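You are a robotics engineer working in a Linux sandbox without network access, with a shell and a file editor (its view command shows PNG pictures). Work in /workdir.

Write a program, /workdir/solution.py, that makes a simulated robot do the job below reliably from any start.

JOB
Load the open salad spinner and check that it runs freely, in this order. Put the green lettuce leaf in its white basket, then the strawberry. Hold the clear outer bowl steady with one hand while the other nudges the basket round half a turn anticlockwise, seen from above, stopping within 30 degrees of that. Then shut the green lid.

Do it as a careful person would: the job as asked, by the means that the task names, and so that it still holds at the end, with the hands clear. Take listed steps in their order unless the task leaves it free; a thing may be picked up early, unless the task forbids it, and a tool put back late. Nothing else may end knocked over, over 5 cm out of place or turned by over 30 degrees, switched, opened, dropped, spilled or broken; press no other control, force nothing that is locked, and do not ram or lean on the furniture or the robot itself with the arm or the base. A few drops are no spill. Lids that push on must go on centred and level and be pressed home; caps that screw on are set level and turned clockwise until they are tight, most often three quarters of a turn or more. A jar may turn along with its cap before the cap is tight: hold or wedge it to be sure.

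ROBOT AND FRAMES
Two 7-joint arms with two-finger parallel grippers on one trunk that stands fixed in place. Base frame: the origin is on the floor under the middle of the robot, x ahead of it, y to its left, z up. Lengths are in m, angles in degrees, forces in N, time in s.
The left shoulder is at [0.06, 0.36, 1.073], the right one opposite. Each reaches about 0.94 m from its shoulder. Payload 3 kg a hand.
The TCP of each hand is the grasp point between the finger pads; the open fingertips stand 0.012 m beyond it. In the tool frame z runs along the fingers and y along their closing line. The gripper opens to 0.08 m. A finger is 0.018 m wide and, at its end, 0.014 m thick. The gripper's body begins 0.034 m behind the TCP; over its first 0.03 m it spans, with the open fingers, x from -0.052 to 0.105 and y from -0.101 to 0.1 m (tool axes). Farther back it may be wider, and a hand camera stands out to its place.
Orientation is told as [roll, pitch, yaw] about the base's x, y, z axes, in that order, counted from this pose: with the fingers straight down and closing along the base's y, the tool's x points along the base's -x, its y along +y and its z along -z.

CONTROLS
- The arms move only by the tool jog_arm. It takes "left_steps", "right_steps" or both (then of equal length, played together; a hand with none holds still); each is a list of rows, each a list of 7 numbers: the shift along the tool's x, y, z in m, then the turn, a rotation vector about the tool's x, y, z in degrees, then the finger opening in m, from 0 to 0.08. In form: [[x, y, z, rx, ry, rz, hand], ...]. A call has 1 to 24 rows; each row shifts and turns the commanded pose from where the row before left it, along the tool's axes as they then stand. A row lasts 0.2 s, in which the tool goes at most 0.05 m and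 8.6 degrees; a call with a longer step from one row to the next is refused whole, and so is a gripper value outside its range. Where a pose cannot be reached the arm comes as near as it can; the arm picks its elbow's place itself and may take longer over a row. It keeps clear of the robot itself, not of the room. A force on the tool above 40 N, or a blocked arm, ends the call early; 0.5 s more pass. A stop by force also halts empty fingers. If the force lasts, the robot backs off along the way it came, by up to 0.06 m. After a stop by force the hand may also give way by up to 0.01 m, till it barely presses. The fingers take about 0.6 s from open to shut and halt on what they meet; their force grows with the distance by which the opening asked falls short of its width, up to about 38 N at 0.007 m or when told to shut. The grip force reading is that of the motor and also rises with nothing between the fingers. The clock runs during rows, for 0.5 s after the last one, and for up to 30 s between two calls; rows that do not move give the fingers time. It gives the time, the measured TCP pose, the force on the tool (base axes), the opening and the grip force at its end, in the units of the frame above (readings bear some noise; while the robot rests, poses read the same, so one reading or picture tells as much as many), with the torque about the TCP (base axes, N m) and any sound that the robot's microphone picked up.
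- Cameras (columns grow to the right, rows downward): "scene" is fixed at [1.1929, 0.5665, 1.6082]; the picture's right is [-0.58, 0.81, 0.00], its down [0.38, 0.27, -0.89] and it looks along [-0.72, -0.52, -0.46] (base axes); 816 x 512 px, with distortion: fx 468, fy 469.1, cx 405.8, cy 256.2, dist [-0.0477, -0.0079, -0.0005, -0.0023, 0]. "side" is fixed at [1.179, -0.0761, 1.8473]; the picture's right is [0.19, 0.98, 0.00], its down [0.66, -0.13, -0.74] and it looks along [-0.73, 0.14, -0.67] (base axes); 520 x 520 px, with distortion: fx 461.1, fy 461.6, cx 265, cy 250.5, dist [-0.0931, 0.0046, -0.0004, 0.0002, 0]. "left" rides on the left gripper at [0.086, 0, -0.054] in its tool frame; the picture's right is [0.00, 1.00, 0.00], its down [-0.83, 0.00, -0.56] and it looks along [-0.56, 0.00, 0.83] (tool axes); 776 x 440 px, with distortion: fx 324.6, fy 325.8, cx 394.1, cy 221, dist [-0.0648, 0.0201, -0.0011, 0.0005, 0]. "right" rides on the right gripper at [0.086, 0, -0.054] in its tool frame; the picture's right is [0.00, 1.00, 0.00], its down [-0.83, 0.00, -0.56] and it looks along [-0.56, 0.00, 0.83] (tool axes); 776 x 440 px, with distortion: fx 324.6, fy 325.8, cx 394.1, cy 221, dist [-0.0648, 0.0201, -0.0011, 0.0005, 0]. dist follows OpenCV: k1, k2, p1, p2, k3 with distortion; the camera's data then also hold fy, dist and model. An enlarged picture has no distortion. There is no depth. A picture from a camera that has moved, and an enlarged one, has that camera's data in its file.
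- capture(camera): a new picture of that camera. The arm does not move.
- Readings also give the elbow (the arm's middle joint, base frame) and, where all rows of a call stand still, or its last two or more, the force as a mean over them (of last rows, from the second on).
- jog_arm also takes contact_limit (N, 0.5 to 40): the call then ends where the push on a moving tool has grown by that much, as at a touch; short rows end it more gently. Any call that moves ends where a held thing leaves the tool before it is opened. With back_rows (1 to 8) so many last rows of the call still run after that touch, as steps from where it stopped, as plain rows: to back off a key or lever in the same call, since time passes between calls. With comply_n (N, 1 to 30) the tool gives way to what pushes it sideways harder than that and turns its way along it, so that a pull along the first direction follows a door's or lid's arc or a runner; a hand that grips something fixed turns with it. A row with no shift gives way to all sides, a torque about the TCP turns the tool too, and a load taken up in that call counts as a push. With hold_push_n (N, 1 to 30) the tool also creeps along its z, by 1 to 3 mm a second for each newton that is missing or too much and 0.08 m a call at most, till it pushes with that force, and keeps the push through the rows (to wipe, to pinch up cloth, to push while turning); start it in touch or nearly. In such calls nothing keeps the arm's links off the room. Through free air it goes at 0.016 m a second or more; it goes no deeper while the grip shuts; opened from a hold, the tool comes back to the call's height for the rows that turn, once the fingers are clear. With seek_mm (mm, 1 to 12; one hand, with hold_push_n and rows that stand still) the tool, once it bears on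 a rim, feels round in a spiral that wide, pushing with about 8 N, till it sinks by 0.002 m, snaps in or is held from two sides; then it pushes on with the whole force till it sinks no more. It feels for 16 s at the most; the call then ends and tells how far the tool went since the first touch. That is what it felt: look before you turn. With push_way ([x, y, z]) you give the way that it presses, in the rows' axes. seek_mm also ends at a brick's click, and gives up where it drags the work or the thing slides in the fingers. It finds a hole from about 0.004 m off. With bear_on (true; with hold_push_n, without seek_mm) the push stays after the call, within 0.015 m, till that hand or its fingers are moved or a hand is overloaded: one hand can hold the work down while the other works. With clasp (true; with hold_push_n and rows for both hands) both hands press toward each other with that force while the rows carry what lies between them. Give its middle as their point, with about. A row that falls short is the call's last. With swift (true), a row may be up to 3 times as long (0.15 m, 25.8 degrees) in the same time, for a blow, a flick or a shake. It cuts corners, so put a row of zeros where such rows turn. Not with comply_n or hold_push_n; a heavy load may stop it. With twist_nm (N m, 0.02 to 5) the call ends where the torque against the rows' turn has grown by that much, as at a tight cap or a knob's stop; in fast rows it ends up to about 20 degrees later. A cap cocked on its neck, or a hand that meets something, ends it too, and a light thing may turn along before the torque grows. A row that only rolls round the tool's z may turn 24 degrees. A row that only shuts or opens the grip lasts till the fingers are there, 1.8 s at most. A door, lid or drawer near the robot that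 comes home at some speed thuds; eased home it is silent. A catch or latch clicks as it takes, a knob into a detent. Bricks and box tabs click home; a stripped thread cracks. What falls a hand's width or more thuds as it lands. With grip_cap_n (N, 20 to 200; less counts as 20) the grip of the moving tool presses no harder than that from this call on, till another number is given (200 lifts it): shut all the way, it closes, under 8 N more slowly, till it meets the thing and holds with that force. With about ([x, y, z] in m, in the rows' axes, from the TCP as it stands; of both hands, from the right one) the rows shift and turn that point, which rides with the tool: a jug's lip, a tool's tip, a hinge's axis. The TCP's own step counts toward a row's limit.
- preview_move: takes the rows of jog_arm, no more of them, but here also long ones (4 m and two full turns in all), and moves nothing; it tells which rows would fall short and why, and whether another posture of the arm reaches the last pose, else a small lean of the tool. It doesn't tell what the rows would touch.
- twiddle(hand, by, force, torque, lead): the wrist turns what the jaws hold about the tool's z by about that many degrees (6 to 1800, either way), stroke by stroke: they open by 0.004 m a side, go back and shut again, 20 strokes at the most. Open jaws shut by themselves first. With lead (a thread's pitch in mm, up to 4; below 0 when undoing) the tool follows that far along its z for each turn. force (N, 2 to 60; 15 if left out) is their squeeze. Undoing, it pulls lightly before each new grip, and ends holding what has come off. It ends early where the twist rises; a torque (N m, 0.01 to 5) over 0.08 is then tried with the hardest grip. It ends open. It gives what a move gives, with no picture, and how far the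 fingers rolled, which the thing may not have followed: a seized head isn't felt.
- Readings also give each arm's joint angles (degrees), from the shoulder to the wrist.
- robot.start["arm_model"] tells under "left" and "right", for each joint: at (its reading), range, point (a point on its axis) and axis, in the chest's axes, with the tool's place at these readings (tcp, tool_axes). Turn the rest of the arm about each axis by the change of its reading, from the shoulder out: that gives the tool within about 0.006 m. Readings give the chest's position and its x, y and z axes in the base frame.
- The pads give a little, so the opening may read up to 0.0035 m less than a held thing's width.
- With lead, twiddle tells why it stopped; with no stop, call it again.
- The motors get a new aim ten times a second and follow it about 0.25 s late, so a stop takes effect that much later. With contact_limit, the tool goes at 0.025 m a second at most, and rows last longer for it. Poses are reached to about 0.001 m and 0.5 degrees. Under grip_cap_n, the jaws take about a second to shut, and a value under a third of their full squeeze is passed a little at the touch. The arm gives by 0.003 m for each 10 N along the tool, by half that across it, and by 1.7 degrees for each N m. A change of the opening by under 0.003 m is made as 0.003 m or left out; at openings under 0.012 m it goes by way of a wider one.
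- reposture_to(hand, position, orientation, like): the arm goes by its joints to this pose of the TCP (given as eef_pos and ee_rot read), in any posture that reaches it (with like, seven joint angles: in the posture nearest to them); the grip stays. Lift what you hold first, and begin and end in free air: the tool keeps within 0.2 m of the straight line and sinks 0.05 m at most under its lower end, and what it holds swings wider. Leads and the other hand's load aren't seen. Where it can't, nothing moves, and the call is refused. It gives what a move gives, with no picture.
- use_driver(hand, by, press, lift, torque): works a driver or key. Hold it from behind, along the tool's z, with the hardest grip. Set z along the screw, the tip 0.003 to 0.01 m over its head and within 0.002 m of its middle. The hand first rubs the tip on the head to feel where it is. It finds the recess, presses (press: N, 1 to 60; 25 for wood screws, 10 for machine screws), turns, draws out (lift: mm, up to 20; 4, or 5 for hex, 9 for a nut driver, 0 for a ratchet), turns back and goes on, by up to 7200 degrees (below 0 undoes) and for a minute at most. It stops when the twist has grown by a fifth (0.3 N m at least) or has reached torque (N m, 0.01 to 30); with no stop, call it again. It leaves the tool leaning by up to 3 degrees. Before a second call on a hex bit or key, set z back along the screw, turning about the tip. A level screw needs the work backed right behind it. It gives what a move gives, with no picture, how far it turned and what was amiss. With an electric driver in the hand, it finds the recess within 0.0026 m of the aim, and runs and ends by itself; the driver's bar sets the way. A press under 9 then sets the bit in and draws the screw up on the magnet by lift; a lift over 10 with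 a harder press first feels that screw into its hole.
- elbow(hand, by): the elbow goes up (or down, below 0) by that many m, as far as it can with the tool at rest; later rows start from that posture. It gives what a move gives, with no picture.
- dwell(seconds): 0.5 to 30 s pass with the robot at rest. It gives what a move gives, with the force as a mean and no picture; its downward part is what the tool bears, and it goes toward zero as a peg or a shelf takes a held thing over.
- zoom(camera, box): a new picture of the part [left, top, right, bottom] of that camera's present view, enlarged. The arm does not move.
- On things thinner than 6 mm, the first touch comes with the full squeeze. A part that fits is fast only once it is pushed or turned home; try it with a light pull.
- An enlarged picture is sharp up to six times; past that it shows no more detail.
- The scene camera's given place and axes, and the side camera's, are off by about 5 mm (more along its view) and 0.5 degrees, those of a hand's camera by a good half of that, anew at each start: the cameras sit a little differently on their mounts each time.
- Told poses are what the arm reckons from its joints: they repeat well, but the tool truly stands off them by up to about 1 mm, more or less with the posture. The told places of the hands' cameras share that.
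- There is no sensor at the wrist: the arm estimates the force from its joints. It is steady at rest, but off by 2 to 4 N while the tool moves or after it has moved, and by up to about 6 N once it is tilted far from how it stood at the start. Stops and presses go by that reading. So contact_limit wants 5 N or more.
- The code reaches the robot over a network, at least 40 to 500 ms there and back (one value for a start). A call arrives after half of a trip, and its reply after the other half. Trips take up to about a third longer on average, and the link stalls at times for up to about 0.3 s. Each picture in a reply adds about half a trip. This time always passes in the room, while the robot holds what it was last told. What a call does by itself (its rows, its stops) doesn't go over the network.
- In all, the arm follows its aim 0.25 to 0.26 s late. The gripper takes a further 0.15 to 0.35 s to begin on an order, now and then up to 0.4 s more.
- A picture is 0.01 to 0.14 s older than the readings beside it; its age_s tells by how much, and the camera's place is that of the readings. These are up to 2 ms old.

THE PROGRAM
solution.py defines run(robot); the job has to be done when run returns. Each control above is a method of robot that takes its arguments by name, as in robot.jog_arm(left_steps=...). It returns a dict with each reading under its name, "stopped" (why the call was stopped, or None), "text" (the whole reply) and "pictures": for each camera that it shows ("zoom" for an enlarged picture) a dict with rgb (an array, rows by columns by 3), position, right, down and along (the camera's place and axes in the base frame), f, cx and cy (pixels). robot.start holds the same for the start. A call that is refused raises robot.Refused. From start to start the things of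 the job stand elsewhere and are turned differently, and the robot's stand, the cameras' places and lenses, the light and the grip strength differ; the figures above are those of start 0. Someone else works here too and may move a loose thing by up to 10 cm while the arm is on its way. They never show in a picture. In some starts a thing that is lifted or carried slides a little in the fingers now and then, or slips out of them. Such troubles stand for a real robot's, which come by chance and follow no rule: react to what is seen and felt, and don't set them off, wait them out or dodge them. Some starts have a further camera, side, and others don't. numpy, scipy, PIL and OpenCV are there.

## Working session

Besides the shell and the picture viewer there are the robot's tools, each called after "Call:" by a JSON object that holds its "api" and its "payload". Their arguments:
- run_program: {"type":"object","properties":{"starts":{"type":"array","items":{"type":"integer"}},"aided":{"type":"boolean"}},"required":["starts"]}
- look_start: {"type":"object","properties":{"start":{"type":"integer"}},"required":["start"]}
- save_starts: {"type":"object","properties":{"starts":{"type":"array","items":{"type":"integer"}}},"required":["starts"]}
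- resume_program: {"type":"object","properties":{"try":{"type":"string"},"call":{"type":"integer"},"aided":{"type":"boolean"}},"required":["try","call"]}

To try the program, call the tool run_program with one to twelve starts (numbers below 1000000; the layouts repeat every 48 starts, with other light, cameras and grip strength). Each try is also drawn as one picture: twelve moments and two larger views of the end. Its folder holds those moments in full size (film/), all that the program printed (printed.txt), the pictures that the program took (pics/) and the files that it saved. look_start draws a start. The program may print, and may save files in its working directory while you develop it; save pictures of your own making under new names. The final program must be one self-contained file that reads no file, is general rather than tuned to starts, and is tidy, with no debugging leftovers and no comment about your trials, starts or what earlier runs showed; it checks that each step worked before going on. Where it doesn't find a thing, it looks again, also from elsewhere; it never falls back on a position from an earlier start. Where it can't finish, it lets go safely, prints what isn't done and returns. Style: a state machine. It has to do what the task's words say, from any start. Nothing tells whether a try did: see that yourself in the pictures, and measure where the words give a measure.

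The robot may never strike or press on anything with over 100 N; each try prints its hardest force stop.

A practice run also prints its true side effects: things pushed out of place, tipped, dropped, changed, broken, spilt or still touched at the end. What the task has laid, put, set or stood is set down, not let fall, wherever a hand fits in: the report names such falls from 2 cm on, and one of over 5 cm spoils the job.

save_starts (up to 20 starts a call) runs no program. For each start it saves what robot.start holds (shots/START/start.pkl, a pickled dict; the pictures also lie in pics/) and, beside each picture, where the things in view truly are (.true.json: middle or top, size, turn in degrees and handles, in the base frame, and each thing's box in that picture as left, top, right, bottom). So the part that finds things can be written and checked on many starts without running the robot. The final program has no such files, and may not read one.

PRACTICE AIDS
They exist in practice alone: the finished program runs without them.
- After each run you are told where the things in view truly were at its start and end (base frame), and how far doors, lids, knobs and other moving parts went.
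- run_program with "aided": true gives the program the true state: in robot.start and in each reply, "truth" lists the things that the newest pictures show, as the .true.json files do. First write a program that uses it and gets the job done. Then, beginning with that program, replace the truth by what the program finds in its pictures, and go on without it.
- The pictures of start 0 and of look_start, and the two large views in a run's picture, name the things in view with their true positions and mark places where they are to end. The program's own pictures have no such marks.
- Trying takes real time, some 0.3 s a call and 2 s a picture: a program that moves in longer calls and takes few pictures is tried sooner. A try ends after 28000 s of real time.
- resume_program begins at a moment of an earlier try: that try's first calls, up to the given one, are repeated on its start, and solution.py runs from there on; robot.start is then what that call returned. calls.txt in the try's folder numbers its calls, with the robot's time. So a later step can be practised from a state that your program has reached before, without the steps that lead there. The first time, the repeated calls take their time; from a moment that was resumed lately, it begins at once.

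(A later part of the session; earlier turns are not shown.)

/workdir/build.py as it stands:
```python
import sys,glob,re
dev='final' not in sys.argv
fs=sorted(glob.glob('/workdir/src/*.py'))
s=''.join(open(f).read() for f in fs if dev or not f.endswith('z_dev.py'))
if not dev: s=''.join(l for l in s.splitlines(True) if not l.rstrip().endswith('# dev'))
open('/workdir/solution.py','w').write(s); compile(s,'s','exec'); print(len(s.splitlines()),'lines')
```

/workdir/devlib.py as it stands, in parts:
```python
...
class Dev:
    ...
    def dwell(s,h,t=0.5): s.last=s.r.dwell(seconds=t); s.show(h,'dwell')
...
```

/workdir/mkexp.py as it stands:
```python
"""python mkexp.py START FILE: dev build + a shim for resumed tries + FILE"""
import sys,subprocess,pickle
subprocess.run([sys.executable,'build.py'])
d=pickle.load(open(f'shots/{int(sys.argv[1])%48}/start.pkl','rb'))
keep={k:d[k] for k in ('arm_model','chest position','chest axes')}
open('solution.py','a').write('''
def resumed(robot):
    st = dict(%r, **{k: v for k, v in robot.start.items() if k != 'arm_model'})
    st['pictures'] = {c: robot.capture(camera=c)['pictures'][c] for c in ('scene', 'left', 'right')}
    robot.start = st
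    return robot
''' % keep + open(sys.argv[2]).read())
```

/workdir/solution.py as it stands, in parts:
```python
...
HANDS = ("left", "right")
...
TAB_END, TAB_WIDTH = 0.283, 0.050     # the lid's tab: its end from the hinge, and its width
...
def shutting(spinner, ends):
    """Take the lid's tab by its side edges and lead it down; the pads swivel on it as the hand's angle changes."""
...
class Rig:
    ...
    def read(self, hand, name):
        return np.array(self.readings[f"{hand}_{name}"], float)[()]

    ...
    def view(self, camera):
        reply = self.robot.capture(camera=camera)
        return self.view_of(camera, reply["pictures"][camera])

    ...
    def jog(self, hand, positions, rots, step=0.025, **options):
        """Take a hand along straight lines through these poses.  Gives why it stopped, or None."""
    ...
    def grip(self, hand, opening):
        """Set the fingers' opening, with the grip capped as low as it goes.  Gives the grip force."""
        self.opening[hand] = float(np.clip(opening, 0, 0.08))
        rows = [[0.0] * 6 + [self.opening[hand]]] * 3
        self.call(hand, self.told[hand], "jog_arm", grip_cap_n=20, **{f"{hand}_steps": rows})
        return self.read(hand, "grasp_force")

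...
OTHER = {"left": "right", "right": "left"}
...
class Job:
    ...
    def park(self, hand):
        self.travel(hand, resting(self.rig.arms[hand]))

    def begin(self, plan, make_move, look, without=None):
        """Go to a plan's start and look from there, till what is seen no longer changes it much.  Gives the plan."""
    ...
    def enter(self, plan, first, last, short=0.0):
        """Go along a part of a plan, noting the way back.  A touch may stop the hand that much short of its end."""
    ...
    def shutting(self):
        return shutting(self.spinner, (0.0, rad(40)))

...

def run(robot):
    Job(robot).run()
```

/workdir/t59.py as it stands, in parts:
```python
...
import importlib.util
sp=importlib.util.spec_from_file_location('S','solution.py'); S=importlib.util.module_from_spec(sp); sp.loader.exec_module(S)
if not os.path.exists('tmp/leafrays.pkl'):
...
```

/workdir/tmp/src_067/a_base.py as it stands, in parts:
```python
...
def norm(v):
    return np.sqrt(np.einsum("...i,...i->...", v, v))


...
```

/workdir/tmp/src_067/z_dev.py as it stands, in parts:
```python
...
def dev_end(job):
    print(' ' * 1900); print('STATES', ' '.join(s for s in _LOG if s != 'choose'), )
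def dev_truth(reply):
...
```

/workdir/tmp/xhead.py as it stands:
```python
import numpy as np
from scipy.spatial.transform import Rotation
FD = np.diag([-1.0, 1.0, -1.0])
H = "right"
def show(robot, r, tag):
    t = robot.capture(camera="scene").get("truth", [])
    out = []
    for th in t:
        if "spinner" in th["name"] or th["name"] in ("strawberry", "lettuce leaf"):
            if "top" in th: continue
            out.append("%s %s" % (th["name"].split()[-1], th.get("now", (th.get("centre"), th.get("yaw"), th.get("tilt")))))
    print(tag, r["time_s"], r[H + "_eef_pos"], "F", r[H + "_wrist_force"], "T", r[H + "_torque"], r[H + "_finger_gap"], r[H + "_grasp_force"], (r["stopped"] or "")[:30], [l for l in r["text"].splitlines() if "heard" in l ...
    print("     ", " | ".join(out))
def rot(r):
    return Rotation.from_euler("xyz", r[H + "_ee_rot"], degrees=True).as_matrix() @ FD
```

```bash
cd /workdir; python - <<'EOF'
head=open('tmp/xhead.py').read()
head=head.replace('''    print("     ", " | ".join(out))''','''    print("     ", " | ".join(out[2:]))''').replace('(r["stopped"] or "")[:30]','(r["stopped"] or "")[:14]')
open('tmp/xhead.py','w').write(head)
open('solution.py','w').write(head+'''
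def run(robot):
    r = robot.start
    R = rot(r)
    r = robot.jog_arm(right_steps=[(np.array([0, 0, -0.003]) @ R).round(4).tolist() + [0, 0, 0, 0.048]] * 10, contact_limit=6)
    show(robot, r, "down")
    for g in (0.051, 0.054, 0.062):
        r = robot.jog_arm(right_steps=[[0] * 6 + [g]] * 3)
        show(robot, r, "open")
        r = robot.dwell(seconds=1)
        show(robot, r, "dwell")
''')
EOF
```

```text
(no output)
```

Call:
{"api": "resume_program", "payload": {"try": "runs/078_start1123", "call": 162, "aided": true}}

```text
start 1123: the program ran to its end; ended at 364 s after 14 calls; force stops 0; side effects: spinner tipped; spinner on the floor; spinner was pushed out of place; picture: runs/088_start1123/film.png
truly, at the start (base frame, m): lettuce leaf middle [0.727, -0.334, 0.904], turned -152.0 degrees; salad spinner basket top [0.703, -0.113, 0.916], turned 81.0 degrees; strawberry middle [0.887, 0.343, 0.914], turned -41.0 degrees; salad spinner middle [0.696, -0.112, 0.964], turned 81.0 degrees; salad spinner basket middle [0.703, -0.113, 0.947], turned to -0.0 degrees (shut 0.0, open 360.0); salad spinner lid middle [0.532, -0.085, 1.158], turned to 105.0 degrees (shut 0.0, open 105.0); salad spinner crank middle [0.497, -0.079, 1.103], turned to 0.0 degrees (shut 0.0, open 360.0)
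truly, at the end (base frame, m): lettuce leaf middle [0.294, -0.693, 0.029], turned 0.0 degrees; strawberry middle [0.32, -0.654, 0.035], turned 155.0 degrees; salad spinner middle [0.317, -0.671, 0.108], turned 168.0 degrees; salad spinner basket middle [0.319, -0.653, 0.11], turned to 300.7 degrees (shut 0.0, open 360.0); salad spinner lid middle [0.287, -0.727, 0.126], turned to 0.1 degrees (shut 0.0, open 105.0); crown cap middle [1.038, -0.167, 0.908], turned 90.0 degrees; crown cap middle [1.038, -0.213, 0.908], turned 90.0 degrees; plain brew bottle middle [0.95, -0.345, 1.014], turned -90.0 degrees; soda carafe middle [1.061, -0.03, 0.995], turned -90.0 degrees; crown cap tin middle [1.061, -0.19, 0.91], turned 94.0 degrees; crown cap middle [1.084, -0.167, 0.908], turned 90.0 degrees; crown cap middle [1.084, -0.213, 0.908], turned 90.0 degrees; plain brew bottle middle [1.035, -0.345, 1.014], turned -90.0 degrees; soda carafe middle [1.061, 0.08, 0.995], turned -90.0 degrees; plain brew bottle middle [0.95, -0.42, 1.014], turned -90.0 degrees; plain brew bottle middle [1.035, -0.42, 1.014], turned -90.0 degrees
truly, parts that move: salad spinner basket turns from 0 (shut) to 360 (open) degrees: -0 at the start, -0 to -0 on the way, -0 at the end; salad spinner lid turns from 0 (shut) to 105 (open) degrees: 105 at the start, -0 to 105 on the way, 0.1 at the end; salad spinner crank turns from 0 (shut) to 360 (open) degrees: 0 at the start, -60.4 to 10.9 on the way, 10.9 at the end; salad spinner basket turns from 0 (shut) to 360 (open) degrees: 181.7 at the start, 181.7 to 181.7 on the way, 181.7 at the end; food dehydrator heat dial turns from 0 (shut) to 180 (open) degrees: 0 at the start, 0 to 0 on the way, 0 at the end; salad spinner basket turns from 0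 (shut) to 360 (open) degrees: 181.6 at the start, 181.6 to 181.6 on the way, 181.6 at the end; salad spinner basket turns from 0 (shut) to 360 (open) degrees: 181.3 at the start, 181.3 to 181.3 on the way, 181.3 at the end; salad spinner basket turns from 0 (shut) to 360 (open) degrees: 181.3 at the start, 181.3 to 181.3 on the way, 181.3 at the end
down 349.1 [0.8397, -0.1284, 1.0252] F [5.7, 0.1, 2.7] T [-0.58, 0.45, 0.23] 0.05 19.9  []
      spinner ([0.694, -0.11, 0.964], 83.0, 0) | basket 181.3 | lid -0.0 | crank 0.4
open 351.7 [0.8405, -0.1285, 1.025] F [0.5, -0.4, 0.5] T [-0.27, 0.01, 0.28] 0.0509 0.1  []
      spinner ([0.668, -0.129, 0.967], 90.0, 1) | basket 157.6 | lid 0.0 | crank 2.6
dwell 354.2 [0.8405, -0.1286, 1.0248] F [0.4, 1.3, -0.8] T [-0.18, 0.08, 0.42] 0.0507 0.1  []
      spinner ([0.641, -0.152, 0.968], 94.0, 2) | basket 155.6 | lid 0.0 | crank -7.4
open 356.4 [0.8405, -0.1286, 1.0248] F [0.4, 1.2, -0.8] T [-0.18, 0.08, 0.41] 0.0538 0.0  []
      spinner ([0.613, -0.17, 0.967], 103.0, 1) | basket 152.2 | lid 0.0 | crank -32.9
dwell 358.9 [0.8405, -0.1286, 1.0248] F [0.4, 1.2, -0.8] T [-0.17, 0.08, 0.42] 0.0538 0.0  []
      spinner ([0.58, -0.167, 0.971], 114.0, 5) | basket 149.1 | lid 0.0 | crank 10.9
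open 361.1 [0.8405, -0.1286, 1.0248] F [0.5, 1.2, -0.8] T [-0.19, 0.09, 0.4] 0.0617 0.1  ['heard: thud, thud, thud']
      spinner ([0.266, -0.578, 0.114], -150.0, 66) | basket 254.8 | lid 0.5
dwell 363.6 [0.8405, -0.1287, 1.0248] F [0.5, 1.2, -0.8] T [-0.16, 0.1, 0.41] 0.0617 0.0  []
      spinner ([0.323, -0.672, 0.108], 171.0, 80) | basket 298.3 | lid 0.1
```

```bash
cd /workdir; cp tmp/final_078.py solution.py; tail -22 runs/062_start654/calls.txt; grep -n "stopped in row 4" runs/062_start654/printed.txt | cut -c1-100
```

```text
222 382.2 s reposture_to
223 382.3 s capture
224 385.7 s jog_arm
225 387.3 s jog_arm
226 388.7 s jog_arm
227 388.8 s capture
228 394.3 s jog_arm
229 398.1 s jog_arm
230 398.2 s capture
231 399.7 s jog_arm
232 399.8 s capture
233 401.5 s jog_arm
234 403.0 s jog_arm
235 403.1 s capture
236 403.3 s capture
237 403.4 s capture
238 403.6 s capture
239 406.6 s reposture_to
240 406.7 s capture
241 408.8 s reposture_to
242 410.8 s reposture_to
243 412.7 s reposture_to
292:       399.7 right jog_ar at [0.6153 0.0037 1.0773] off [ 0.7 -5.2 53.4] F [ 1.  -1.1  1.7] gap 
```

```bash
cd /workdir; python - <<'EOF'
head=open('tmp/xhead.py').read()
open('solution.py','w').write(head+'''
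def run(robot):
    r = robot.start
    show(robot, r, "start")
    r = robot.jog_arm(right_steps=[[0] * 6 + [0.062]] * 3)
    show(robot, r, "open")
    for k in range(2):
        r = robot.dwell(seconds=1)
        show(robot, r, "dwell")
''')
EOF
```

```text
(no output)
```

Call:
{"api": "resume_program", "payload": {"try": "runs/062_start654", "call": 232, "aided": true}}

```text
start 654: the program ran to its end; ended at 405 s after 7 calls; force stops 0; side effects: none; picture: runs/089_start654/film.png
truly, at the start (base frame, m): lettuce leaf middle [0.79, -0.352, 0.904], turned -174.0 degrees; salad spinner basket top [0.626, -0.126, 0.916], turned -177.0 degrees; strawberry middle [0.661, 0.288, 0.914], turned 158.0 degrees; salad spinner middle [0.626, -0.133, 0.964], turned -177.0 degrees; salad spinner basket middle [0.626, -0.126, 0.947], turned to 0.0 degrees (shut 0.0, open 360.0); salad spinner lid middle [0.634, -0.298, 1.158], turned to 105.0 degrees (shut 0.0, open 105.0); salad spinner crank middle [0.636, -0.334, 1.103], turned to 0.0 degrees (shut 0.0, open 360.0)
truly, at the end (base frame, m): lettuce leaf middle [0.637, -0.08, 0.92], turned 105.0 degrees; salad spinner basket top [0.625, -0.128, 0.916], turned -1.0 degrees; strawberry middle [0.6, -0.128, 0.93], turned -148.0 degrees; salad spinner middle [0.626, -0.135, 0.964], turned -176.0 degrees; salad spinner basket middle [0.625, -0.128, 0.947], turned to 174.4 degrees (shut 0.0, open 360.0); salad spinner lid middle [0.625, -0.126, 1.029], turned to -0.0 degrees (shut 0.0, open 105.0); salad spinner crank middle [0.629, -0.169, 1.077], turned to -0.3 degrees (shut 0.0, open 360.0); soda carafe middle [0.849, 0.02, 0.995], turned -90.0 degrees; soda carafe middle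 [0.849, 0.13, 0.995], turned -90.0 degrees; crown cap middle [0.826, -0.117, 0.908], turned 90.0 degrees; crown cap middle [0.826, -0.163, 0.908], turned 90.0 degrees; crown cap tin middle [0.849, -0.14, 0.91], turned 94.0 degrees; crown cap middle [0.872, -0.117, 0.908], turned 90.0 degrees; crown cap middle [0.872, -0.163, 0.908], turned 90.0 degrees; funnel middle [0.97, -0.04, 0.962], turned 130.0 degrees; food dehydrator heat dial middle [0.16, 0.816, 1.137], turned to 0.0 degrees (shut 0.0, open 180.0)
truly, parts that move: salad spinner basket turns from 0 (shut) to 360 (open) degrees: 0 at the start, 0 to 0 on the way, 0 at the end; salad spinner lid turns from 0 (shut) to 105 (open) degrees: 105 at the start, -0 to 105 on the way, -0 at the end; salad spinner crank turns from 0 (shut) to 360 (open) degrees: 0 at the start, -0.3 to 0 on the way, -0.3 at the end; food dehydrator heat dial turns from 0 (shut) to 180 (open) degrees: 0 at the start, 0 to 0 on the way, 0 at the end; cutlery top drawer slides from 0 (shut) to 380 (open) mm: 0 at the start, 0 to 0 on the way, 0 at the end; cutlery second drawer slides from 0 (shut) to 380 (open) mm: 0 at the start, 0 to 0 on the way, 0 at the end; salad spinner basket turns from 0 (shut) to 360 (open) degrees: 0 at the start, 0 to 0 on the way, 0 at the end; salad spinner basket turns from 0 (shut) to 360 (open) degrees: 0 at the start, 0 to 174.9 on the way, 174.8 at the end
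start 399.8 [0.6152, 0.0036, 1.0774] F [0.6, -1.0, 1.9] T [0.05, 0.03, 0.18] 0.0499 3.9  []
      spinner ([0.626, -0.135, 0.964], -176.0, 0) | basket 174.4 | lid 10.2 | crank -0.3
open 401.6 [0.6152, 0.0036, 1.0774] F [0.8, -1.1, 3.0] T [0.03, 0.09, 0.16] 0.0621 0.2  ['heard: thud']
      spinner ([0.626, -0.135, 0.964], -176.0, 0) | basket 174.4 | lid -0.0 | crank -0.3
dwell 403.4 [0.6152, 0.0036, 1.0774] F [0.6, -1.1, 2.9] T [0.04, 0.07, 0.15] 0.0621 0.1  []
      spinner ([0.626, -0.135, 0.964], -176.0, 0) | basket 174.4 | lid -0.0 | crank -0.3
dwell 405.2 [0.6152, 0.0036, 1.0774] F [0.8, -1.2, 2.8] T [0.06, 0.09, 0.15] 0.0621 0.1  []
      spinner ([0.626, -0.135, 0.964], -176.0, 0) | basket 174.4 | lid -0.0 | crank -0.3
```

```bash
cd /workdir; cp tmp/final_078.py solution.py
```

```text
(no output)
```

```bash
cd /workdir; head -3 runs/078_start1141/calls.txt; cat > tmp/x2.py <<'EOF'

class Exp(Job):
    def choose(self):
        return self.drop
    def drop(self):
        plan = min((self.plan(hand, self.shutting()) for hand in HANDS), key=lambda plan: plan.rank)
        hand = plan.hand
        self.park(OTHER[hand])
        self.rig.grip(hand, self.shutting().opening)
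        plan = self.begin(plan, self.shutting, self.check_tab)
        self.enter(plan, 0, 2)
        self.rig.grip(hand, TAB_WIDTH + 0.004)
        self.rig.grip(hand, TAB_WIDTH - 0.002)
        self.rig.jog(hand, plan.positions[3:-2], plan.rots[3:-2], step=0.012)
        self.rig.jog(hand, [plan.positions[-2] + 0.02 * Z], [plan.rots[-2]], step=0.003)
        self.rig.view("scene")
        self.rig.grip(hand, 0.062)
        for k in range(3):
            self.rig.view("scene")
            self.rig.robot.dwell(seconds=1)
        self.rig.view("scene")

def run(robot):
    Exp(resumed(robot)).run()
EOF
python mkexp.py 1141 tmp/x2.py; sed -i "s/print(' ' \* 1900); //" solution.py
```

```text
1 8.2 s reposture_to
2 10.2 s reposture_to
3 11.4 s jog_arm
1607 lines
```

Call:
{"api": "resume_program", "payload": {"try": "runs/078_start1141", "call": 1, "aided": true}}

```text
start 1141: the program ran to its end; ended at 55 s after 24 calls; force stops 0; side effects: none; picture: runs/090_start1141/film.png
truly, at the start (base frame, m): lettuce leaf middle [0.597, -0.357, 0.904], turned 132.0 degrees; salad spinner basket top [0.694, -0.115, 0.916], turned 179.0 degrees; strawberry middle [0.833, 0.346, 0.914], turned -141.0 degrees; salad spinner middle [0.694, -0.123, 0.964], turned 179.0 degrees; salad spinner basket middle [0.694, -0.115, 0.947], turned to -0.0 degrees (shut 0.0, open 360.0); salad spinner lid middle [0.69, -0.288, 1.158], turned to 105.0 degrees (shut 0.0, open 105.0); salad spinner crank middle [0.69, -0.324, 1.103], turned to -0.0 degrees (shut 0.0, open 360.0)
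truly, at the end (base frame, m): lettuce leaf middle [0.597, -0.357, 0.904], turned 132.0 degrees; salad spinner basket top [0.696, -0.112, 0.916], turned 178.0 degrees; strawberry middle [0.833, 0.346, 0.914], turned -141.0 degrees; salad spinner middle [0.696, -0.12, 0.964], turned 178.0 degrees; salad spinner basket middle [0.696, -0.112, 0.947], turned to 0.5 degrees (shut 0.0, open 360.0); salad spinner lid middle [0.696, -0.11, 1.029], turned to -0.0 degrees (shut 0.0, open 105.0); salad spinner crank middle [0.694, -0.154, 1.077], turned to 0.0 degrees (shut 0.0, open 360.0); crown cap middle [0.936, -0.017, 0.908], turned 90.0 degrees; soda carafe middle [0.959, 0.12, 0.995], turned -90.0 degrees; crown cap middle [0.936, -0.063, 0.908], turned 90.0 degrees; crown cap tin middle [0.959, -0.04, 0.91], turned 94.0 degrees; plain brew bottle middle [0.9, -0.195, 1.014], turned -90.0 degrees; crown cap middle [0.982, -0.017, 0.908], turned 90.0 degrees; crown cap middle [0.982, -0.063, 0.908], turned 90.0 degrees; soda carafe middle [0.959, 0.23, 0.995], turned -90.0 degrees; plain brew bottle middle [0.9, -0.27, 1.014], turned -90.0 degrees
truly, parts that move: salad spinner basket turns from 0 (shut) to 360 (open) degrees: -0 at the start, -0 to 0.1 on the way, 0.1 at the end; salad spinner lid turns from 0 (shut) to 105 (open) degrees: 105 at the start, -0 to 105 on the way, -0 at the end; salad spinner crank turns from 0 (shut) to 360 (open) degrees: -0 at the start, -0 to -0 on the way, 0 at the end; salad spinner basket turns from 0 (shut) to 360 (open) degrees: 0.3 at the start, 0.3 to 0.3 on the way, 0.3 at the end; salad spinner basket turns from 0 (shut) to 360 (open) degrees: 0.4 at the start, 0.4 to 0.4 on the way, 0.4 at the end; salad spinner basket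 turns from 0 (shut) to 360 (open) degrees: 0.5 at the start, 0.5 to 0.5 on the way, 0.5 at the end
.833, 0.346, 0.914], -141.0, 0) | spinner ([0.694, -0.123, 0.964], 179.0, 0) | basket -0.0 | lid 105.0
STATE survey 8.2
    spinner score 2.16
    spinner [ 0.6969 -0.1138] -91.4 ERR [2.9 1.2] -0.2
    food lettuce leaf [ 0.5973 -0.3579] 42 w 1.85 eyes 2 ERR [ 0.3 -0.9] 0
    food strawberry [0.8319 0.3477] 0 w 2.18 eyes 3 ERR [-1.1  1.7] 51
STATE drop 8.2
    plan shutting left cost 6.59 fault 0.0205 [ 0.259  0.55   3.63  -0.037  1.414  0.113] [  8.  82. 101.  57.   2.  18.  95.]
    plan shutting right cost 0.97 fault 0.0001 [ 0.    -0.541  0.104  0.074 -0.364 -0.022] [-23.  22.  -0.  89.  92. 112.  71.]
        21.3 left repost at [0.2369 0.6144 1.467 ] off [-0.8  0.5 -0.2] F [-1.1  1.1 -0.2] gap 0.0799/0.0799 0.0 N 
        23.0 right jog_ar at [ 0.4376 -0.2854  1.4374] off [ 0.  -0.2  0. ] F [ 0.2 -0.3 -0.2] gap 0.0700/0.0700 0.1 N 
        24.8 right repost at [ 0.5318 -0.2977  1.3678] off [ 0.4 -0.4 -1. ] F [0.1 0.9 1.1] gap 0.0700/0.0700 0.1 N 
        26.5 right repost at [ 0.6268 -0.3922  1.342 ] off [ 0.  -0.4  0.6] F [ 0.9 -0.3  0.4] gap 0.0700/0.0700 0.1 N 
        27.8 right repost at [ 0.6891 -0.3816  1.2814] off [ 0.2  0.4 -0. ] F [ 0.5 -0.5  1.2] gap 0.0700/0.0700 0.0 N 
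    lid score 0.58
    spinner [ 0.6969 -0.1138] -92.2 ERR [2.9 1.2] -0.9
    plan shutting right cost 0.66 fault 0.0001 [ 0.    -0.535  0.062  0.097 -0.38   0.004] [-23.  22.  -1.  90.  93. 114.  71.]
        31.6 right jog_ar at [ 0.6888 -0.3226  1.2911] off [-0.2  0.2  0.2] F [ 1.4 -0.5 -0.3] gap 0.0700/0.0700 0.0 N 
        33.5 right jog_ar at [ 0.6888 -0.3226  1.2911] off [-0.2  0.2  0.2] F [ 1.5 -0.4 -0.2] gap 0.0551/0.0540 0.1 N 
        34.9 right jog_ar at [ 0.6889 -0.3227  1.2912] off [-0.1  0.1  0.3] F [ 1.3 -0.3 -0.6] gap 0.0500/0.0480 18.8 N 
        40.3 right jog_ar at [ 0.698  -0.0707  1.2349] off [-0.5  0.6  0.1] F [-1.3  1.5  2.9] gap 0.0500/0.0480 19.0 N 
        44.2 right jog_ar at [0.7018 0.0195 1.0839] off [-0.2 -0.2 -0.6] F [-3.  -0.5  0.1] gap 0.0500/0.0480 19.0 N 
        47.4 right jog_ar at [0.7023 0.0254 1.049 ] off [ 0.1 -0.7  0. ] F [ 2.6 -0.9 -0.5] gap 0.0500/0.0480 19.5 N 
        truth spinner ([0.696, -0.12, 0.964], 178.0, 0) | basket 0.5 | lid 4.6
        49.3 right jog_ar at [0.7022 0.0262 1.049 ] off [0.  0.1 0. ] F [ 1.3 -0.3 -0.2] gap 0.0619/0.0620 0.0 N  heard: thud
        truth lid -0.0
Not done: putting the lettuce leaf in the basket, putting the strawberry in the basket, turning the basket, shutting the lid.
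STATES survey drop
```

```bash
cd /workdir; cp tmp/final_078.py solution.py
```

```text
(no output)
```

```bash
cd /workdir; python - <<'EOF'
import glob,re,numpy as np
rows=[]
for f in sorted(glob.glob('runs/*/printed.txt')):
    t=open(f).read()
    if 'STATE shut' not in t: continue
    i=t.index('STATE shut'); j=t.find('STATE check_lid',i); seg=t[i:j]; pre=t[:j]
    def last(p,s):
        m=re.findall(p,s); return m[-1] if m else None
    b=last(r'basket (-?[\d.]+)',pre); s=last(r'strawberry \(\[([^\]]*)\], (-?[\d.]+), (\d+)',pre); sp=last(r'spinner \(\[([^\]]*)\], (-?[\d.]+)',pre); l=last(r'leaf \(\[([^\]]*)\], (-?[\d.]+), (\d+)',pre)
    if not (b and s and sp and l): continue
    S=np.array(eval(s[0])); P=np.array(eval(sp[0])); L=np.array(eval(l[0])); yaw=np.radians(float(sp[1]))
    C=P[:2]+0.0075*np.array([np.sin(yaw),-np.cos(yaw)])
    rows.append(('thud' in seg,f[5:-12],float(b),np.linalg.norm(S[:2]-C),S[2],s[2],np.linalg.norm(L[:2]-C),L[2],np.linalg.norm(S[:2]-L[:2])))
for r in sorted(rows): print('%d %-15s basket %.1f  berry r %.3f z %.3f tilt %3s  leaf r %.3f z %.3f  apart %.3f'%r)
EOF
```

```text
0 010_start23     basket 178.7  berry r 0.035 z 0.930 tilt   0  leaf r 0.043 z 0.920  apart 0.074
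0 013_start0      basket 176.6  berry r 0.062 z 0.929 tilt  88  leaf r 0.044 z 0.920  apart 0.102
0 032_start1      basket 177.2  berry r 0.039 z 0.930 tilt  48  leaf r 0.047 z 0.920  apart 0.054
0 032_start5      basket 175.8  berry r 0.028 z 0.930 tilt  26  leaf r 0.040 z 0.920  apart 0.066
0 032_start6      basket 181.4  berry r 0.044 z 0.930 tilt  26  leaf r 0.027 z 0.920  apart 0.070
0 036_start13     basket 180.0  berry r 0.064 z 0.927 tilt 126  leaf r 0.043 z 0.920  apart 0.081
0 036_start17     basket 178.1  berry r 0.036 z 0.930 tilt   0  leaf r 0.039 z 0.920  apart 0.064
0 036_start18     basket 174.3  berry r 0.037 z 0.930 tilt  26  leaf r 0.035 z 0.920  apart 0.065
0 036_start21     basket 179.9  berry r 0.045 z 0.930 tilt  26  leaf r 0.037 z 0.920  apart 0.077
0 039_start0      basket 180.2  berry r 0.038 z 0.930 tilt   0  leaf r 0.041 z 0.920  apart 0.055
0 039_start13     basket 180.8  berry r 0.033 z 0.930 tilt   0  leaf r 0.041 z 0.920  apart 0.050
0 039_start9      basket 178.2  berry r 0.030 z 0.930 tilt   0  leaf r 0.031 z 0.920  apart 0.054
0 040_start10     basket 170.9  berry r 0.057 z 0.928 tilt 157  leaf r 0.040 z 0.920  apart 0.070
0 040_start11     basket 182.0  berry r 0.040 z 0.930 tilt  48  leaf r 0.037 z 0.920  apart 0.061
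0 040_start3      basket 178.9  berry r 0.044 z 0.930 tilt  44  leaf r 0.033 z 0.920  apart 0.050
0 040_start8      basket 180.8  berry r 0.039 z 0.930 tilt  44  leaf r 0.042 z 0.920  apart 0.077
0 042_start15     basket 184.5  berry r 0.024 z 0.930 tilt  44  leaf r 0.041 z 0.920  apart 0.057
0 042_start16     basket 177.1  berry r 0.023 z 0.930 tilt  44  leaf r 0.040 z 0.920  apart 0.060
0 042_start19     basket 177.5  berry r 0.068 z 0.930 tilt  48  leaf r 0.043 z 0.920  apart 0.107
0 042_start20     basket 176.3  berry r 0.034 z 0.930 tilt   0  leaf r 0.032 z 0.920  apart 0.061
0 042_start22     basket 177.8  berry r 0.030 z 0.930 tilt   0  leaf r 0.045 z 0.920  apart 0.074
0 043_start50     basket 182.3  berry r 0.036 z 0.930 tilt   0  leaf r 0.034 z 0.920  apart 0.060
0 043_start66     basket 176.8  berry r 0.021 z 0.929 tilt  50  leaf r 0.032 z 0.920  apart 0.032
0 043_start69     basket 177.4  berry r 0.057 z 0.929 tilt 115  leaf r 0.029 z 0.920  apart 0.080
0 047_start104    basket 184.9  berry r 0.022 z 0.930 tilt  44  leaf r 0.043 z 0.920  apart 0.053
0 047_start109    basket 168.8  berry r 0.035 z 0.930 tilt   0  leaf r 0.041 z 0.920  apart 0.056
0 047_start113    basket 178.6  berry r 0.030 z 0.930 tilt  48  leaf r 0.039 z 0.920  apart 0.048
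0 047_start114    basket 176.7  berry r 0.034 z 0.930 tilt  26  leaf r 0.034 z 0.920  apart 0.062
0 047_start117    basket 178.6  berry r 0.033 z 0.930 tilt  26  leaf r 0.034 z 0.920  apart 0.058
0 047_start99     basket 177.9  berry r 0.024 z 0.930 tilt  44  leaf r 0.032 z 0.920  apart 0.042
0 051_start28     basket 185.4  berry r 0.025 z 0.930 tilt  44  leaf r 0.040 z 0.920  apart 0.060
0 054_start496    basket 176.4  berry r 0.022 z 0.930 tilt  44  leaf r 0.036 z 0.920  apart 0.056
0 054_start501    basket 180.2  berry r 0.041 z 0.930 tilt  48  leaf r 0.039 z 0.920  apart 0.063
0 054_start510    basket 180.4  berry r 0.035 z 0.930 tilt   0  leaf r 0.039 z 0.920  apart 0.037
0 058_start510    basket 180.3  berry r 0.021 z 0.930 tilt  44  leaf r 0.042 z 0.920  apart 0.053
0 058_start534    basket 180.3  berry r 0.032 z 0.930 tilt   0  leaf r 0.028 z 0.920  apart 0.053
0 058_start541    basket 182.1  berry r 0.035 z 0.930 tilt   0  leaf r 0.031 z 0.920  apart 0.064
0 058_start552    basket 179.3  berry r 0.029 z 0.930 tilt  26  leaf r 0.037 z 0.920  apart 0.065
0 058_start558    basket 179.2  berry r 0.028 z 0.930 tilt  44  leaf r 0.043 z 0.920  apart 0.057
0 058_start589    basket 177.4  berry r 0.038 z 0.930 tilt   0  leaf r 0.035 z 0.920  apart 0.062
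0 058_start606    basket 181.1  berry r 0.031 z 0.930 tilt  26  leaf r 0.037 z 0.920  apart 0.037
0 060_start645    basket 178.7  berry r 0.035 z 0.933 tilt  58  leaf r 0.041 z 0.920  apart 0.075
0 060_start693    basket 180.8  berry r 0.033 z 0.933 tilt  58  leaf r 0.041 z 0.920  apart 0.074
0 062_start641    basket 178.6  berry r 0.035 z 0.930 tilt   0  leaf r 0.039 z 0.920  apart 0.068
0 062_start642    basket 181.6  berry r 0.035 z 0.930 tilt  26  leaf r 0.034 z 0.920  apart 0.061
0 062_start653    basket 175.2  berry r 0.064 z 0.929 tilt  88  leaf r 0.012 z 0.920  apart 0.056
0 062_start702    basket 172.7  berry r 0.020 z 0.930 tilt  44  leaf r 0.043 z 0.920  apart 0.053
0 062_start837    basket 176.4  berry r 0.030 z 0.930 tilt  26  leaf r 0.038 z 0.920  apart 0.055
0 062_start885    basket 181.8  berry r 0.037 z 0.930 tilt   0  leaf r 0.045 z 0.920  apart 0.039
0 063_start674    basket 181.8  berry r 0.037 z 0.930 tilt   0  leaf r 0.032 z 0.920  apart 0.052
0 063_start678    basket 180.3  berry r 0.047 z 0.930 tilt  48  leaf r 0.014 z 0.920  apart 0.056
0 063_start685    basket 182.8  berry r 0.034 z 0.930 tilt   0  leaf r 0.038 z 0.920  apart 0.070
0 063_start696    basket 180.4  berry r 0.037 z 0.930 tilt   0  leaf r 0.035 z 0.920  apart 0.070
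0 063_start733    basket 185.9  berry r 0.036 z 0.930 tilt   0  leaf r 0.034 z 0.920  apart 0.069
0 063_start744    basket 176.2  berry r 0.039 z 0.930 tilt   0  leaf r 0.036 z 0.920  apart 0.061
0 063_start750    basket 181.4  berry r 0.021 z 0.930 tilt  44  leaf r 0.044 z 0.920  apart 0.044
0 066_start1007   basket 178.4  berry r 0.040 z 0.930 tilt  26  leaf r 0.037 z 0.920  apart 0.077
1 013_start1      basket 174.9  berry r 0.034 z 0.942 tilt  63  leaf r 0.046 z 0.931  apart 0.059
1 032_start2      basket 179.9  berry r 0.034 z 0.930 tilt   0  leaf r 0.040 z 0.920  apart 0.064
1 036_start1      basket 176.1  berry r 0.037 z 0.930 tilt  48  leaf r 0.041 z 0.920  apart 0.077
1 036_start7      basket 180.3  berry r 0.029 z 0.928 tilt 130  leaf r 0.041 z 0.921  apart 0.036
1 039_start4      basket 177.2  berry r 0.013 z 0.929 tilt 120  leaf r 0.043 z 0.920  apart 0.035
1 040_start12     basket 179.3  berry r 0.010 z 0.929 tilt  83  leaf r 0.038 z 0.920  apart 0.044
1 040_start14     basket 181.9  berry r 0.023 z 0.930 tilt  44  leaf r 0.042 z 0.921  apart 0.062
1 042_start23     basket 180.3  berry r 0.029 z 0.930 tilt  48  leaf r 0.042 z 0.920  apart 0.058
1 043_start49     basket 176.7  berry r 0.043 z 0.930 tilt  48  leaf r 0.037 z 0.920  apart 0.074
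1 043_start53     basket 175.7  berry r 0.029 z 0.929 tilt  83  leaf r 0.042 z 0.920  apart 0.071
1 043_start54     basket 181.7  berry r 0.033 z 0.930 tilt   0  leaf r 0.032 z 0.921  apart 0.059
1 043_start55     basket 178.0  berry r 0.017 z 0.931 tilt  48  leaf r 0.046 z 0.921  apart 0.048
1 047_start100    basket 177.5  berry r 0.041 z 0.930 tilt  26  leaf r 0.043 z 0.920  apart 0.056
1 047_start96     basket 182.4  berry r 0.034 z 0.930 tilt   0  leaf r 0.043 z 0.920  apart 0.077
1 051_start30     basket 180.0  berry r 0.029 z 0.930 tilt  26  leaf r 0.035 z 0.920  apart 0.043
1 051_start76     basket 182.4  berry r 0.028 z 0.930 tilt  26  leaf r 0.043 z 0.920  apart 0.043
1 051_start78     basket 182.6  berry r 0.026 z 0.930 tilt  48  leaf r 0.045 z 0.920  apart 0.056
1 054_start487    basket 178.0  berry r 0.034 z 0.934 tilt  39  leaf r 0.042 z 0.921  apart 0.075
1 058_start493    basket 180.2  berry r 0.036 z 0.930 tilt   0  leaf r 0.038 z 0.921  apart 0.055
1 058_start549    basket 182.3  berry r 0.034 z 0.930 tilt   0  leaf r 0.044 z 0.920  apart 0.062
1 060_start789    basket 180.7  berry r 0.027 z 0.933 tilt  39  leaf r 0.035 z 0.920  apart 0.056
1 062_start637    basket 178.3  berry r 0.039 z 0.930 tilt   0  leaf r 0.030 z 0.920  apart 0.060
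1 062_start648    basket 183.2  berry r 0.022 z 0.930 tilt  44  leaf r 0.040 z 0.921  apart 0.055
1 062_start654    basket 174.4  berry r 0.025 z 0.930 tilt  44  leaf r 0.049 z 0.920  apart 0.061
1 062_start933    basket 178.9  berry r 0.040 z 0.930 tilt  26  leaf r 0.044 z 0.921  apart 0.063
1 063_start981    basket 179.8  berry r 0.023 z 0.929 tilt  88  leaf r 0.033 z 0.920  apart 0.055
1 066_start1018   basket 184.6  berry r 0.033 z 0.930 tilt   0  leaf r 0.038 z 0.920  apart 0.039
```

```bash
cd /workdir; python tmp/sheet.py 078; ls runs/078_start1141/pics | tail -20
```

```text
107_left.json
107_left.png
114_left.json
114_left.png
119_left.json
119_left.png
160_left.json
160_left.png
168_right.json
168_right.png
179_scene.json
179_scene.png
180_side.json
180_side.png
181_left.json
181_left.png
182_right.json
182_right.png
184_right.json
184_right.png
```

View /workdir/tmp/sheet.png

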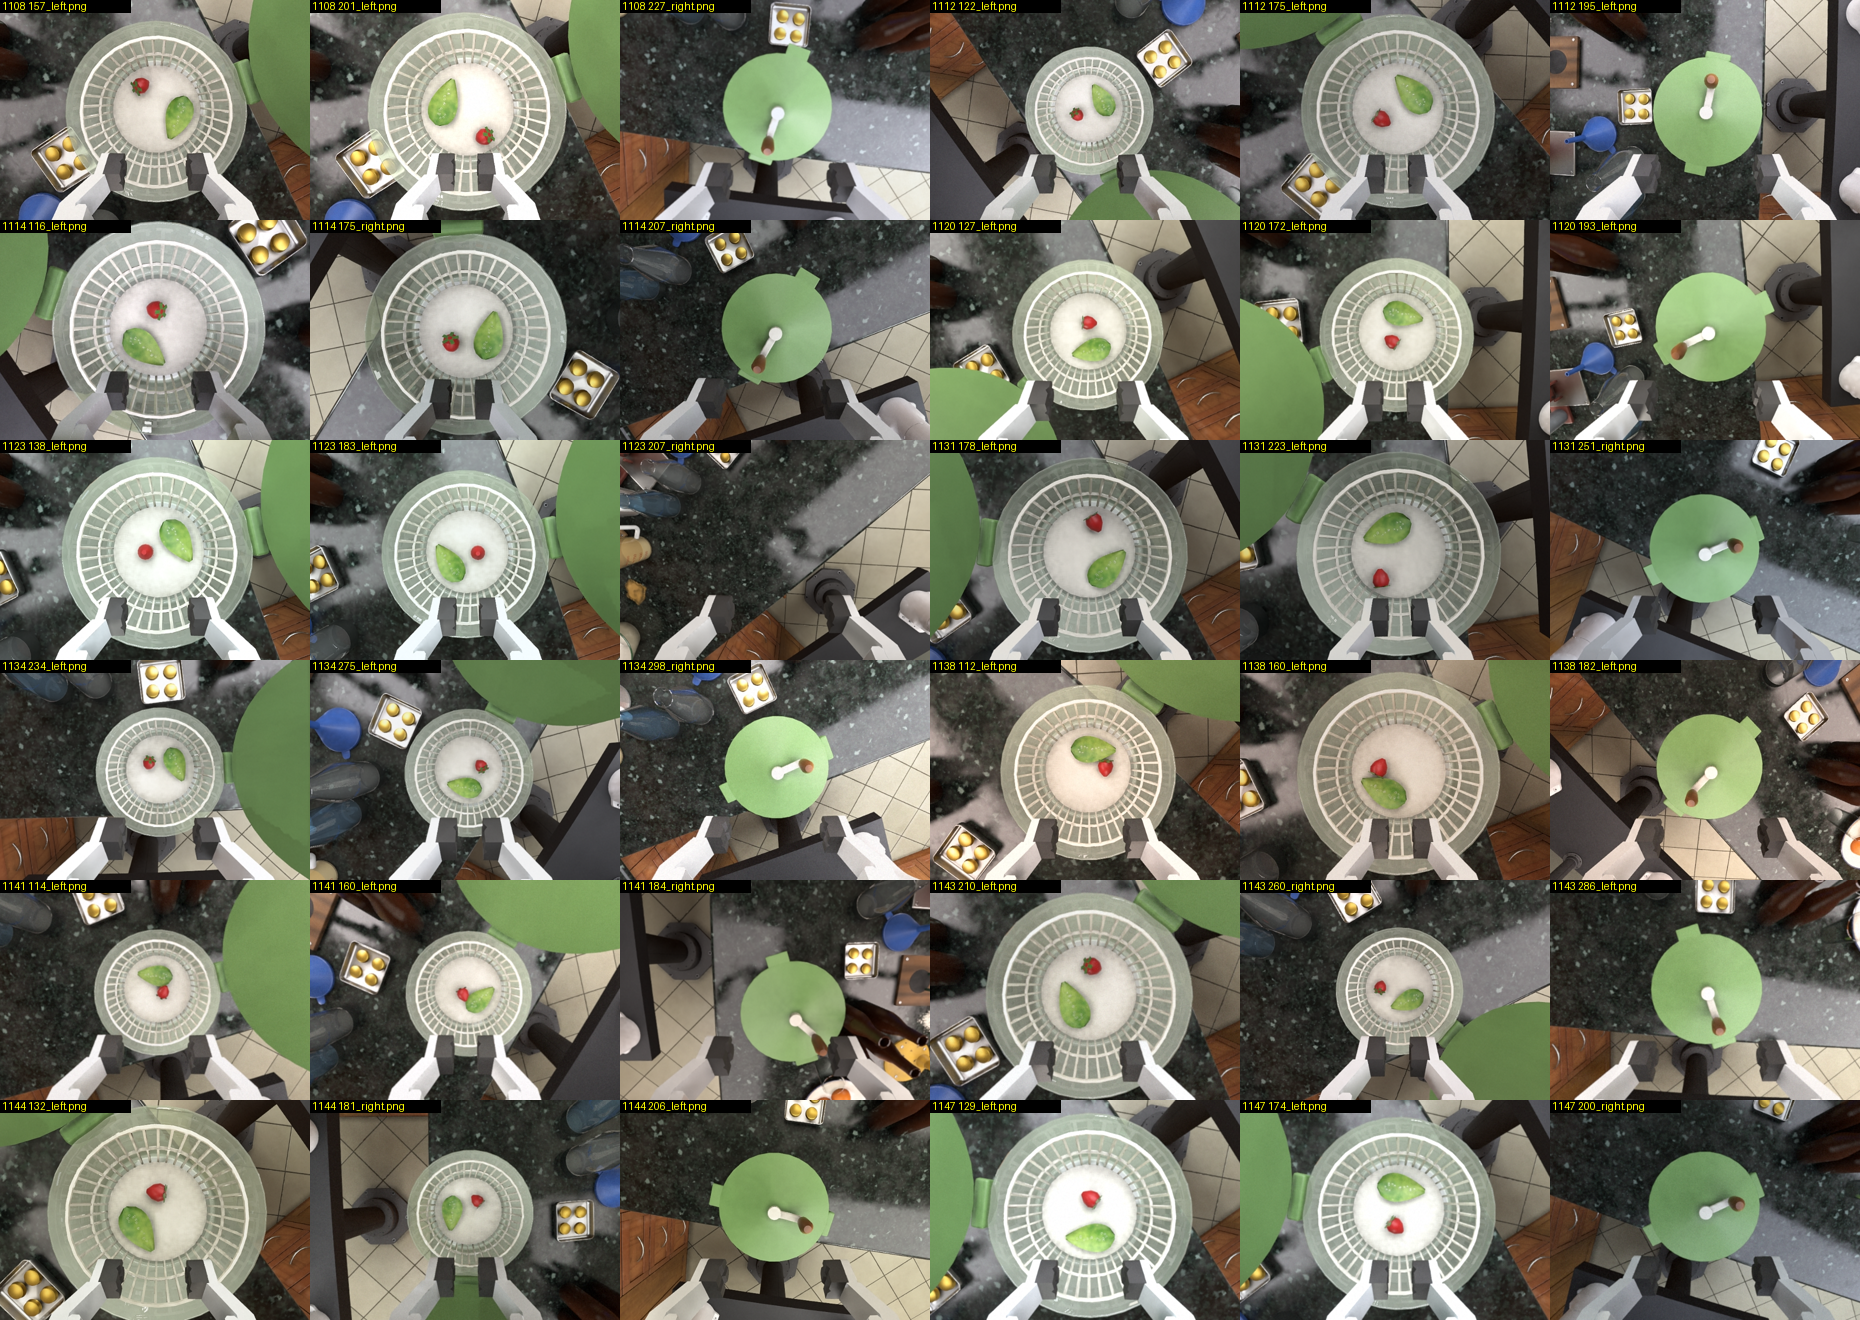

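```bash
cd /workdir; grep capture runs/078_start1123/calls.txt | tr '\n' ';'; echo; ls runs/078_start1123/pics/*.png | xargs -n1 basename | tr '\n' ' '; echo; grep capture runs/078_start1141/calls.txt | tr '\n' ';'; echo; ls runs/078_start1141/pics/*.png | xargs -n1 basename | tr '\n' ' '
```

```text
6 15.1 s capture;8 19.8 s capture;49 86.6 s capture;54 101.9 s capture;62 121.3 s capture;64 123.7 s capture;66 128.3 s capture;105 192.8 s capture;106 193.4 s capture;111 206.2 s capture;114 220.9 s capture;149 304.5 s capture;156 325.1 s capture;165 350.1 s capture;166 350.7 s capture;167 351.2 s capture;168 351.8 s capture;171 358.5 s capture;
000_left.png 000_right.png 000_scene.png 000_side.png 008_right.png 011_right.png 063_right.png 070_right.png 080_left.png 083_left.png 085_left.png 131_left.png 132_left.png 138_left.png 142_left.png 183_left.png 191_right.png 201_scene.png 202_side.png 203_left.png 204_right.png 207_right.png 
7 16.4 s capture;9 20.6 s capture;42 67.5 s capture;47 81.8 s capture;54 96.2 s capture;56 99.9 s capture;58 104.1 s capture;85 143.7 s capture;91 156.9 s capture;95 167.8 s capture;130 242.4 s capture;137 265.4 s capture;146 289.2 s capture;147 289.5 s capture;148 289.7 s capture;149 290.1 s capture;151 292.4 s capture;
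000_left.png 000_right.png 000_scene.png 000_side.png 009_right.png 012_right.png 053_right.png 060_right.png 069_left.png 072_left.png 074_left.png 107_left.png 114_left.png 119_left.png 160_left.png 168_right.png 179_scene.png 180_side.png 181_left.png 182_right.png 184_right.png 
```

```bash
cd /workdir; python mkexp.py 1123 tmp/x2.py; sed -i "s/print(' ' \* 1900); //" solution.py
```

```text
1607 lines
```

Call:
{"api": "resume_program", "payload": {"try": "runs/078_start1123", "call": 111, "aided": true}}

```text
start 1123: the program ran to its end; ended at 265 s after 26 calls; force stops 0; side effects: none; picture: runs/091_start1123/film.png
truly, at the start (base frame, m): lettuce leaf middle [0.727, -0.334, 0.904], turned -152.0 degrees; salad spinner basket top [0.703, -0.113, 0.916], turned 81.0 degrees; strawberry middle [0.887, 0.343, 0.914], turned -41.0 degrees; salad spinner middle [0.696, -0.112, 0.964], turned 81.0 degrees; salad spinner basket middle [0.703, -0.113, 0.947], turned to -0.0 degrees (shut 0.0, open 360.0); salad spinner lid middle [0.532, -0.085, 1.158], turned to 105.0 degrees (shut 0.0, open 105.0); salad spinner crank middle [0.497, -0.079, 1.103], turned to 0.0 degrees (shut 0.0, open 360.0)
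truly, at the end (base frame, m): lettuce leaf middle [0.663, -0.119, 0.92], turned -169.0 degrees; salad spinner basket top [0.705, -0.113, 0.916], turned 81.0 degrees; strawberry middle [0.726, -0.122, 0.931], turned -23.0 degrees; salad spinner middle [0.697, -0.112, 0.964], turned 80.0 degrees; salad spinner basket middle [0.705, -0.113, 0.947], turned to 0.2 degrees (shut 0.0, open 360.0); salad spinner lid middle [0.707, -0.114, 1.029], turned to -0.0 degrees (shut 0.0, open 105.0); salad spinner crank middle [0.664, -0.107, 1.077], turned to -0.1 degrees (shut 0.0, open 360.0); crown cap middle [1.038, -0.167, 0.908], turned 90.0 degrees; plain brew bottle middle [0.95, -0.345, 1.014], turned -90.0 degrees; crown cap middle [1.038, -0.213, 0.908], turned 90.0 degrees; soda carafe middle [1.061, -0.03, 0.995], turned -90.0 degrees; crown cap tin middle [1.061, -0.19, 0.91], turned 94.0 degrees; crown cap middle [1.084, -0.167, 0.908], turned 90.0 degrees; crown cap middle [1.084, -0.213, 0.908], turned 90.0 degrees; plain brew bottle middle [1.035, -0.345, 1.014], turned -90.0 degrees; plain brew bottle middle [0.95, -0.42, 1.014], turned -90.0 degrees
truly, parts that move: salad spinner basket turns from 0 (shut) to 360 (open) degrees: -0 at the start, -0 to 0.2 on the way, 0.2 at the end; salad spinner lid turns from 0 (shut) to 105 (open) degrees: 105 at the start, -0 to 105 on the way, -0 at the end; salad spinner crank turns from 0 (shut) to 360 (open) degrees: 0 at the start, -0.1 to 0 on the way, -0.1 at the end; food dehydrator heat dial turns from 0 (shut) to 180 (open) degrees: 0 at the start, 0 to 0 on the way, 0 at the end; cutlery top drawer slides from 0 (shut) to 380 (open) mm: 0 at the start, 0 to 0 on the way, 0 at the end; food dehydrator door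 turns from 0 (shut) to 110 (open) degrees: 0 at the start, 0 to 0 on the way, 0 at the end; butter churn paddle turns from 0 (shut) to 360 (open) degrees: 0 at the start, 0 to 0 on the way, 0 at the end; butter churn crank turns from 0 (shut) to 360 (open) degrees: 0 at the start, 0 to 0 on the way, 0 at the end
0.4 1.3] -1.2
STATE drop 206.2
    plan shutting left cost 8.76 fault 0.0006 [ 0.583 -0.512  0.044  0.119 -0.184 -0.022] [  59.  -17.    0.  135. -125.   61.  -48.]
    plan shutting right cost 2.31 fault 0.0005 [ 0.     0.762  0.621  0.001 -0.119 -0.064] [ 20. -37.  22. 136. -58.  42.  85.]
       218.8 left repost at [0.7274 0.2321 1.2234] off [ 0.2 -0.2 -0.1] F [-1.7 -0.2 -0.3] gap 0.0405/0.0405 0.1 N 
       220.7 left repost at [0.5582 0.5282 1.3588] off [-0.6 -0.1 -0.1] F [-1.5 -1.5 -0.6] gap 0.0405/0.0405 0.0 N 
       223.4 left repost at [0.2392 0.6135 1.4671] off [ 1.5 -0.3 -0.2] F [ 0.6 -2.  -0.3] gap 0.0405/0.0405 0.1 N 
       226.1 right jog_ar at [ 0.2378 -0.6143  1.4673] off [-0.3 -1.2  0.4] F [ 1.4  1.2 -2.2] gap 0.0699/0.0700 0.0 N 
       227.8 right repost at [ 0.3964 -0.5595  1.4257] off [ 0.  -0.2  0.2] F [ 1.5 -1.4 -1.3] gap 0.0699/0.0700 0.2 N 
       229.6 right repost at [ 0.5097 -0.3554  1.39  ] off [0.1 1.  0.1] F [ 4.9 -0.4  0.4] gap 0.0699/0.0700 0.0 N 
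       231.4 right repost at [ 0.442  -0.0661  1.3114] off [-0.1  0.5 -0.5] F [2.5 1.2 2. ] gap 0.0699/0.0700 0.1 N 
    lid score 0.30
    spinner [ 0.7034 -0.1117] 170.5 ERR [0.4 1.3] -0.1
    plan shutting right cost 1.94 fault 0.0005 [ 0.     0.748  0.685  0.101 -0.133 -0.049] [ 23. -36.  19. 135. -54.  43.  80.]
       236.4 right jog_ar at [ 0.4972 -0.0775  1.2912] off [ 0.  -0.2  0.3] F [3.6 0.8 1.5] gap 0.0699/0.0700 0.0 N 
       238.7 right jog_ar at [ 0.4971 -0.0774  1.2911] off [-0.1 -0.1  0.2] F [3.6 0.8 1.5] gap 0.0540/0.0540 0.1 N 
       240.8 right jog_ar at [ 0.497  -0.0776  1.2911] off [-0.2 -0.3  0.2] F [3.9 1.4 2.8] gap 0.0503/0.0480 17.6 N 
       246.5 right jog_ar at [ 0.7457 -0.1191  1.2341] off [ 0.3 -0.5 -0.7] F [ 0.4 -0.8  1.2] gap 0.0502/0.0480 20.6 N 
       250.8 right jog_ar at [ 0.8346 -0.1342  1.0835] off [-0.7 -0.5 -1. ] F [ 1.5 -0.4  0.2] gap 0.0500/0.0480 20.1 N 
       254.3 right jog_ar at [ 0.84   -0.1354  1.0486] off [-1.5 -0.7 -0.4] F [3.7 0.7 1.1] gap 0.0500/0.0480 20.2 N 
        truth leaf ([0.663, -0.119, 0.92], -169.0, 0) | strawberry ([0.726, -0.122, 0.931], -23.0, 102) | spinner ([0.697, -0.112, 0.964], 80.0, 0) | basket 0.2 | lid 4.5
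       256.6 right jog_ar at [ 0.8411 -0.1347  1.0489] off [-0.4  0.  -0.1] F [ 0.8 -1.8 -0.1] gap 0.0619/0.0620 0.1 N  heard: thud
        truth lid -0.0
Not done: putting the lettuce leaf in the basket, putting the strawberry in the basket, turning the basket, shutting the lid.
STATES survey drop
```

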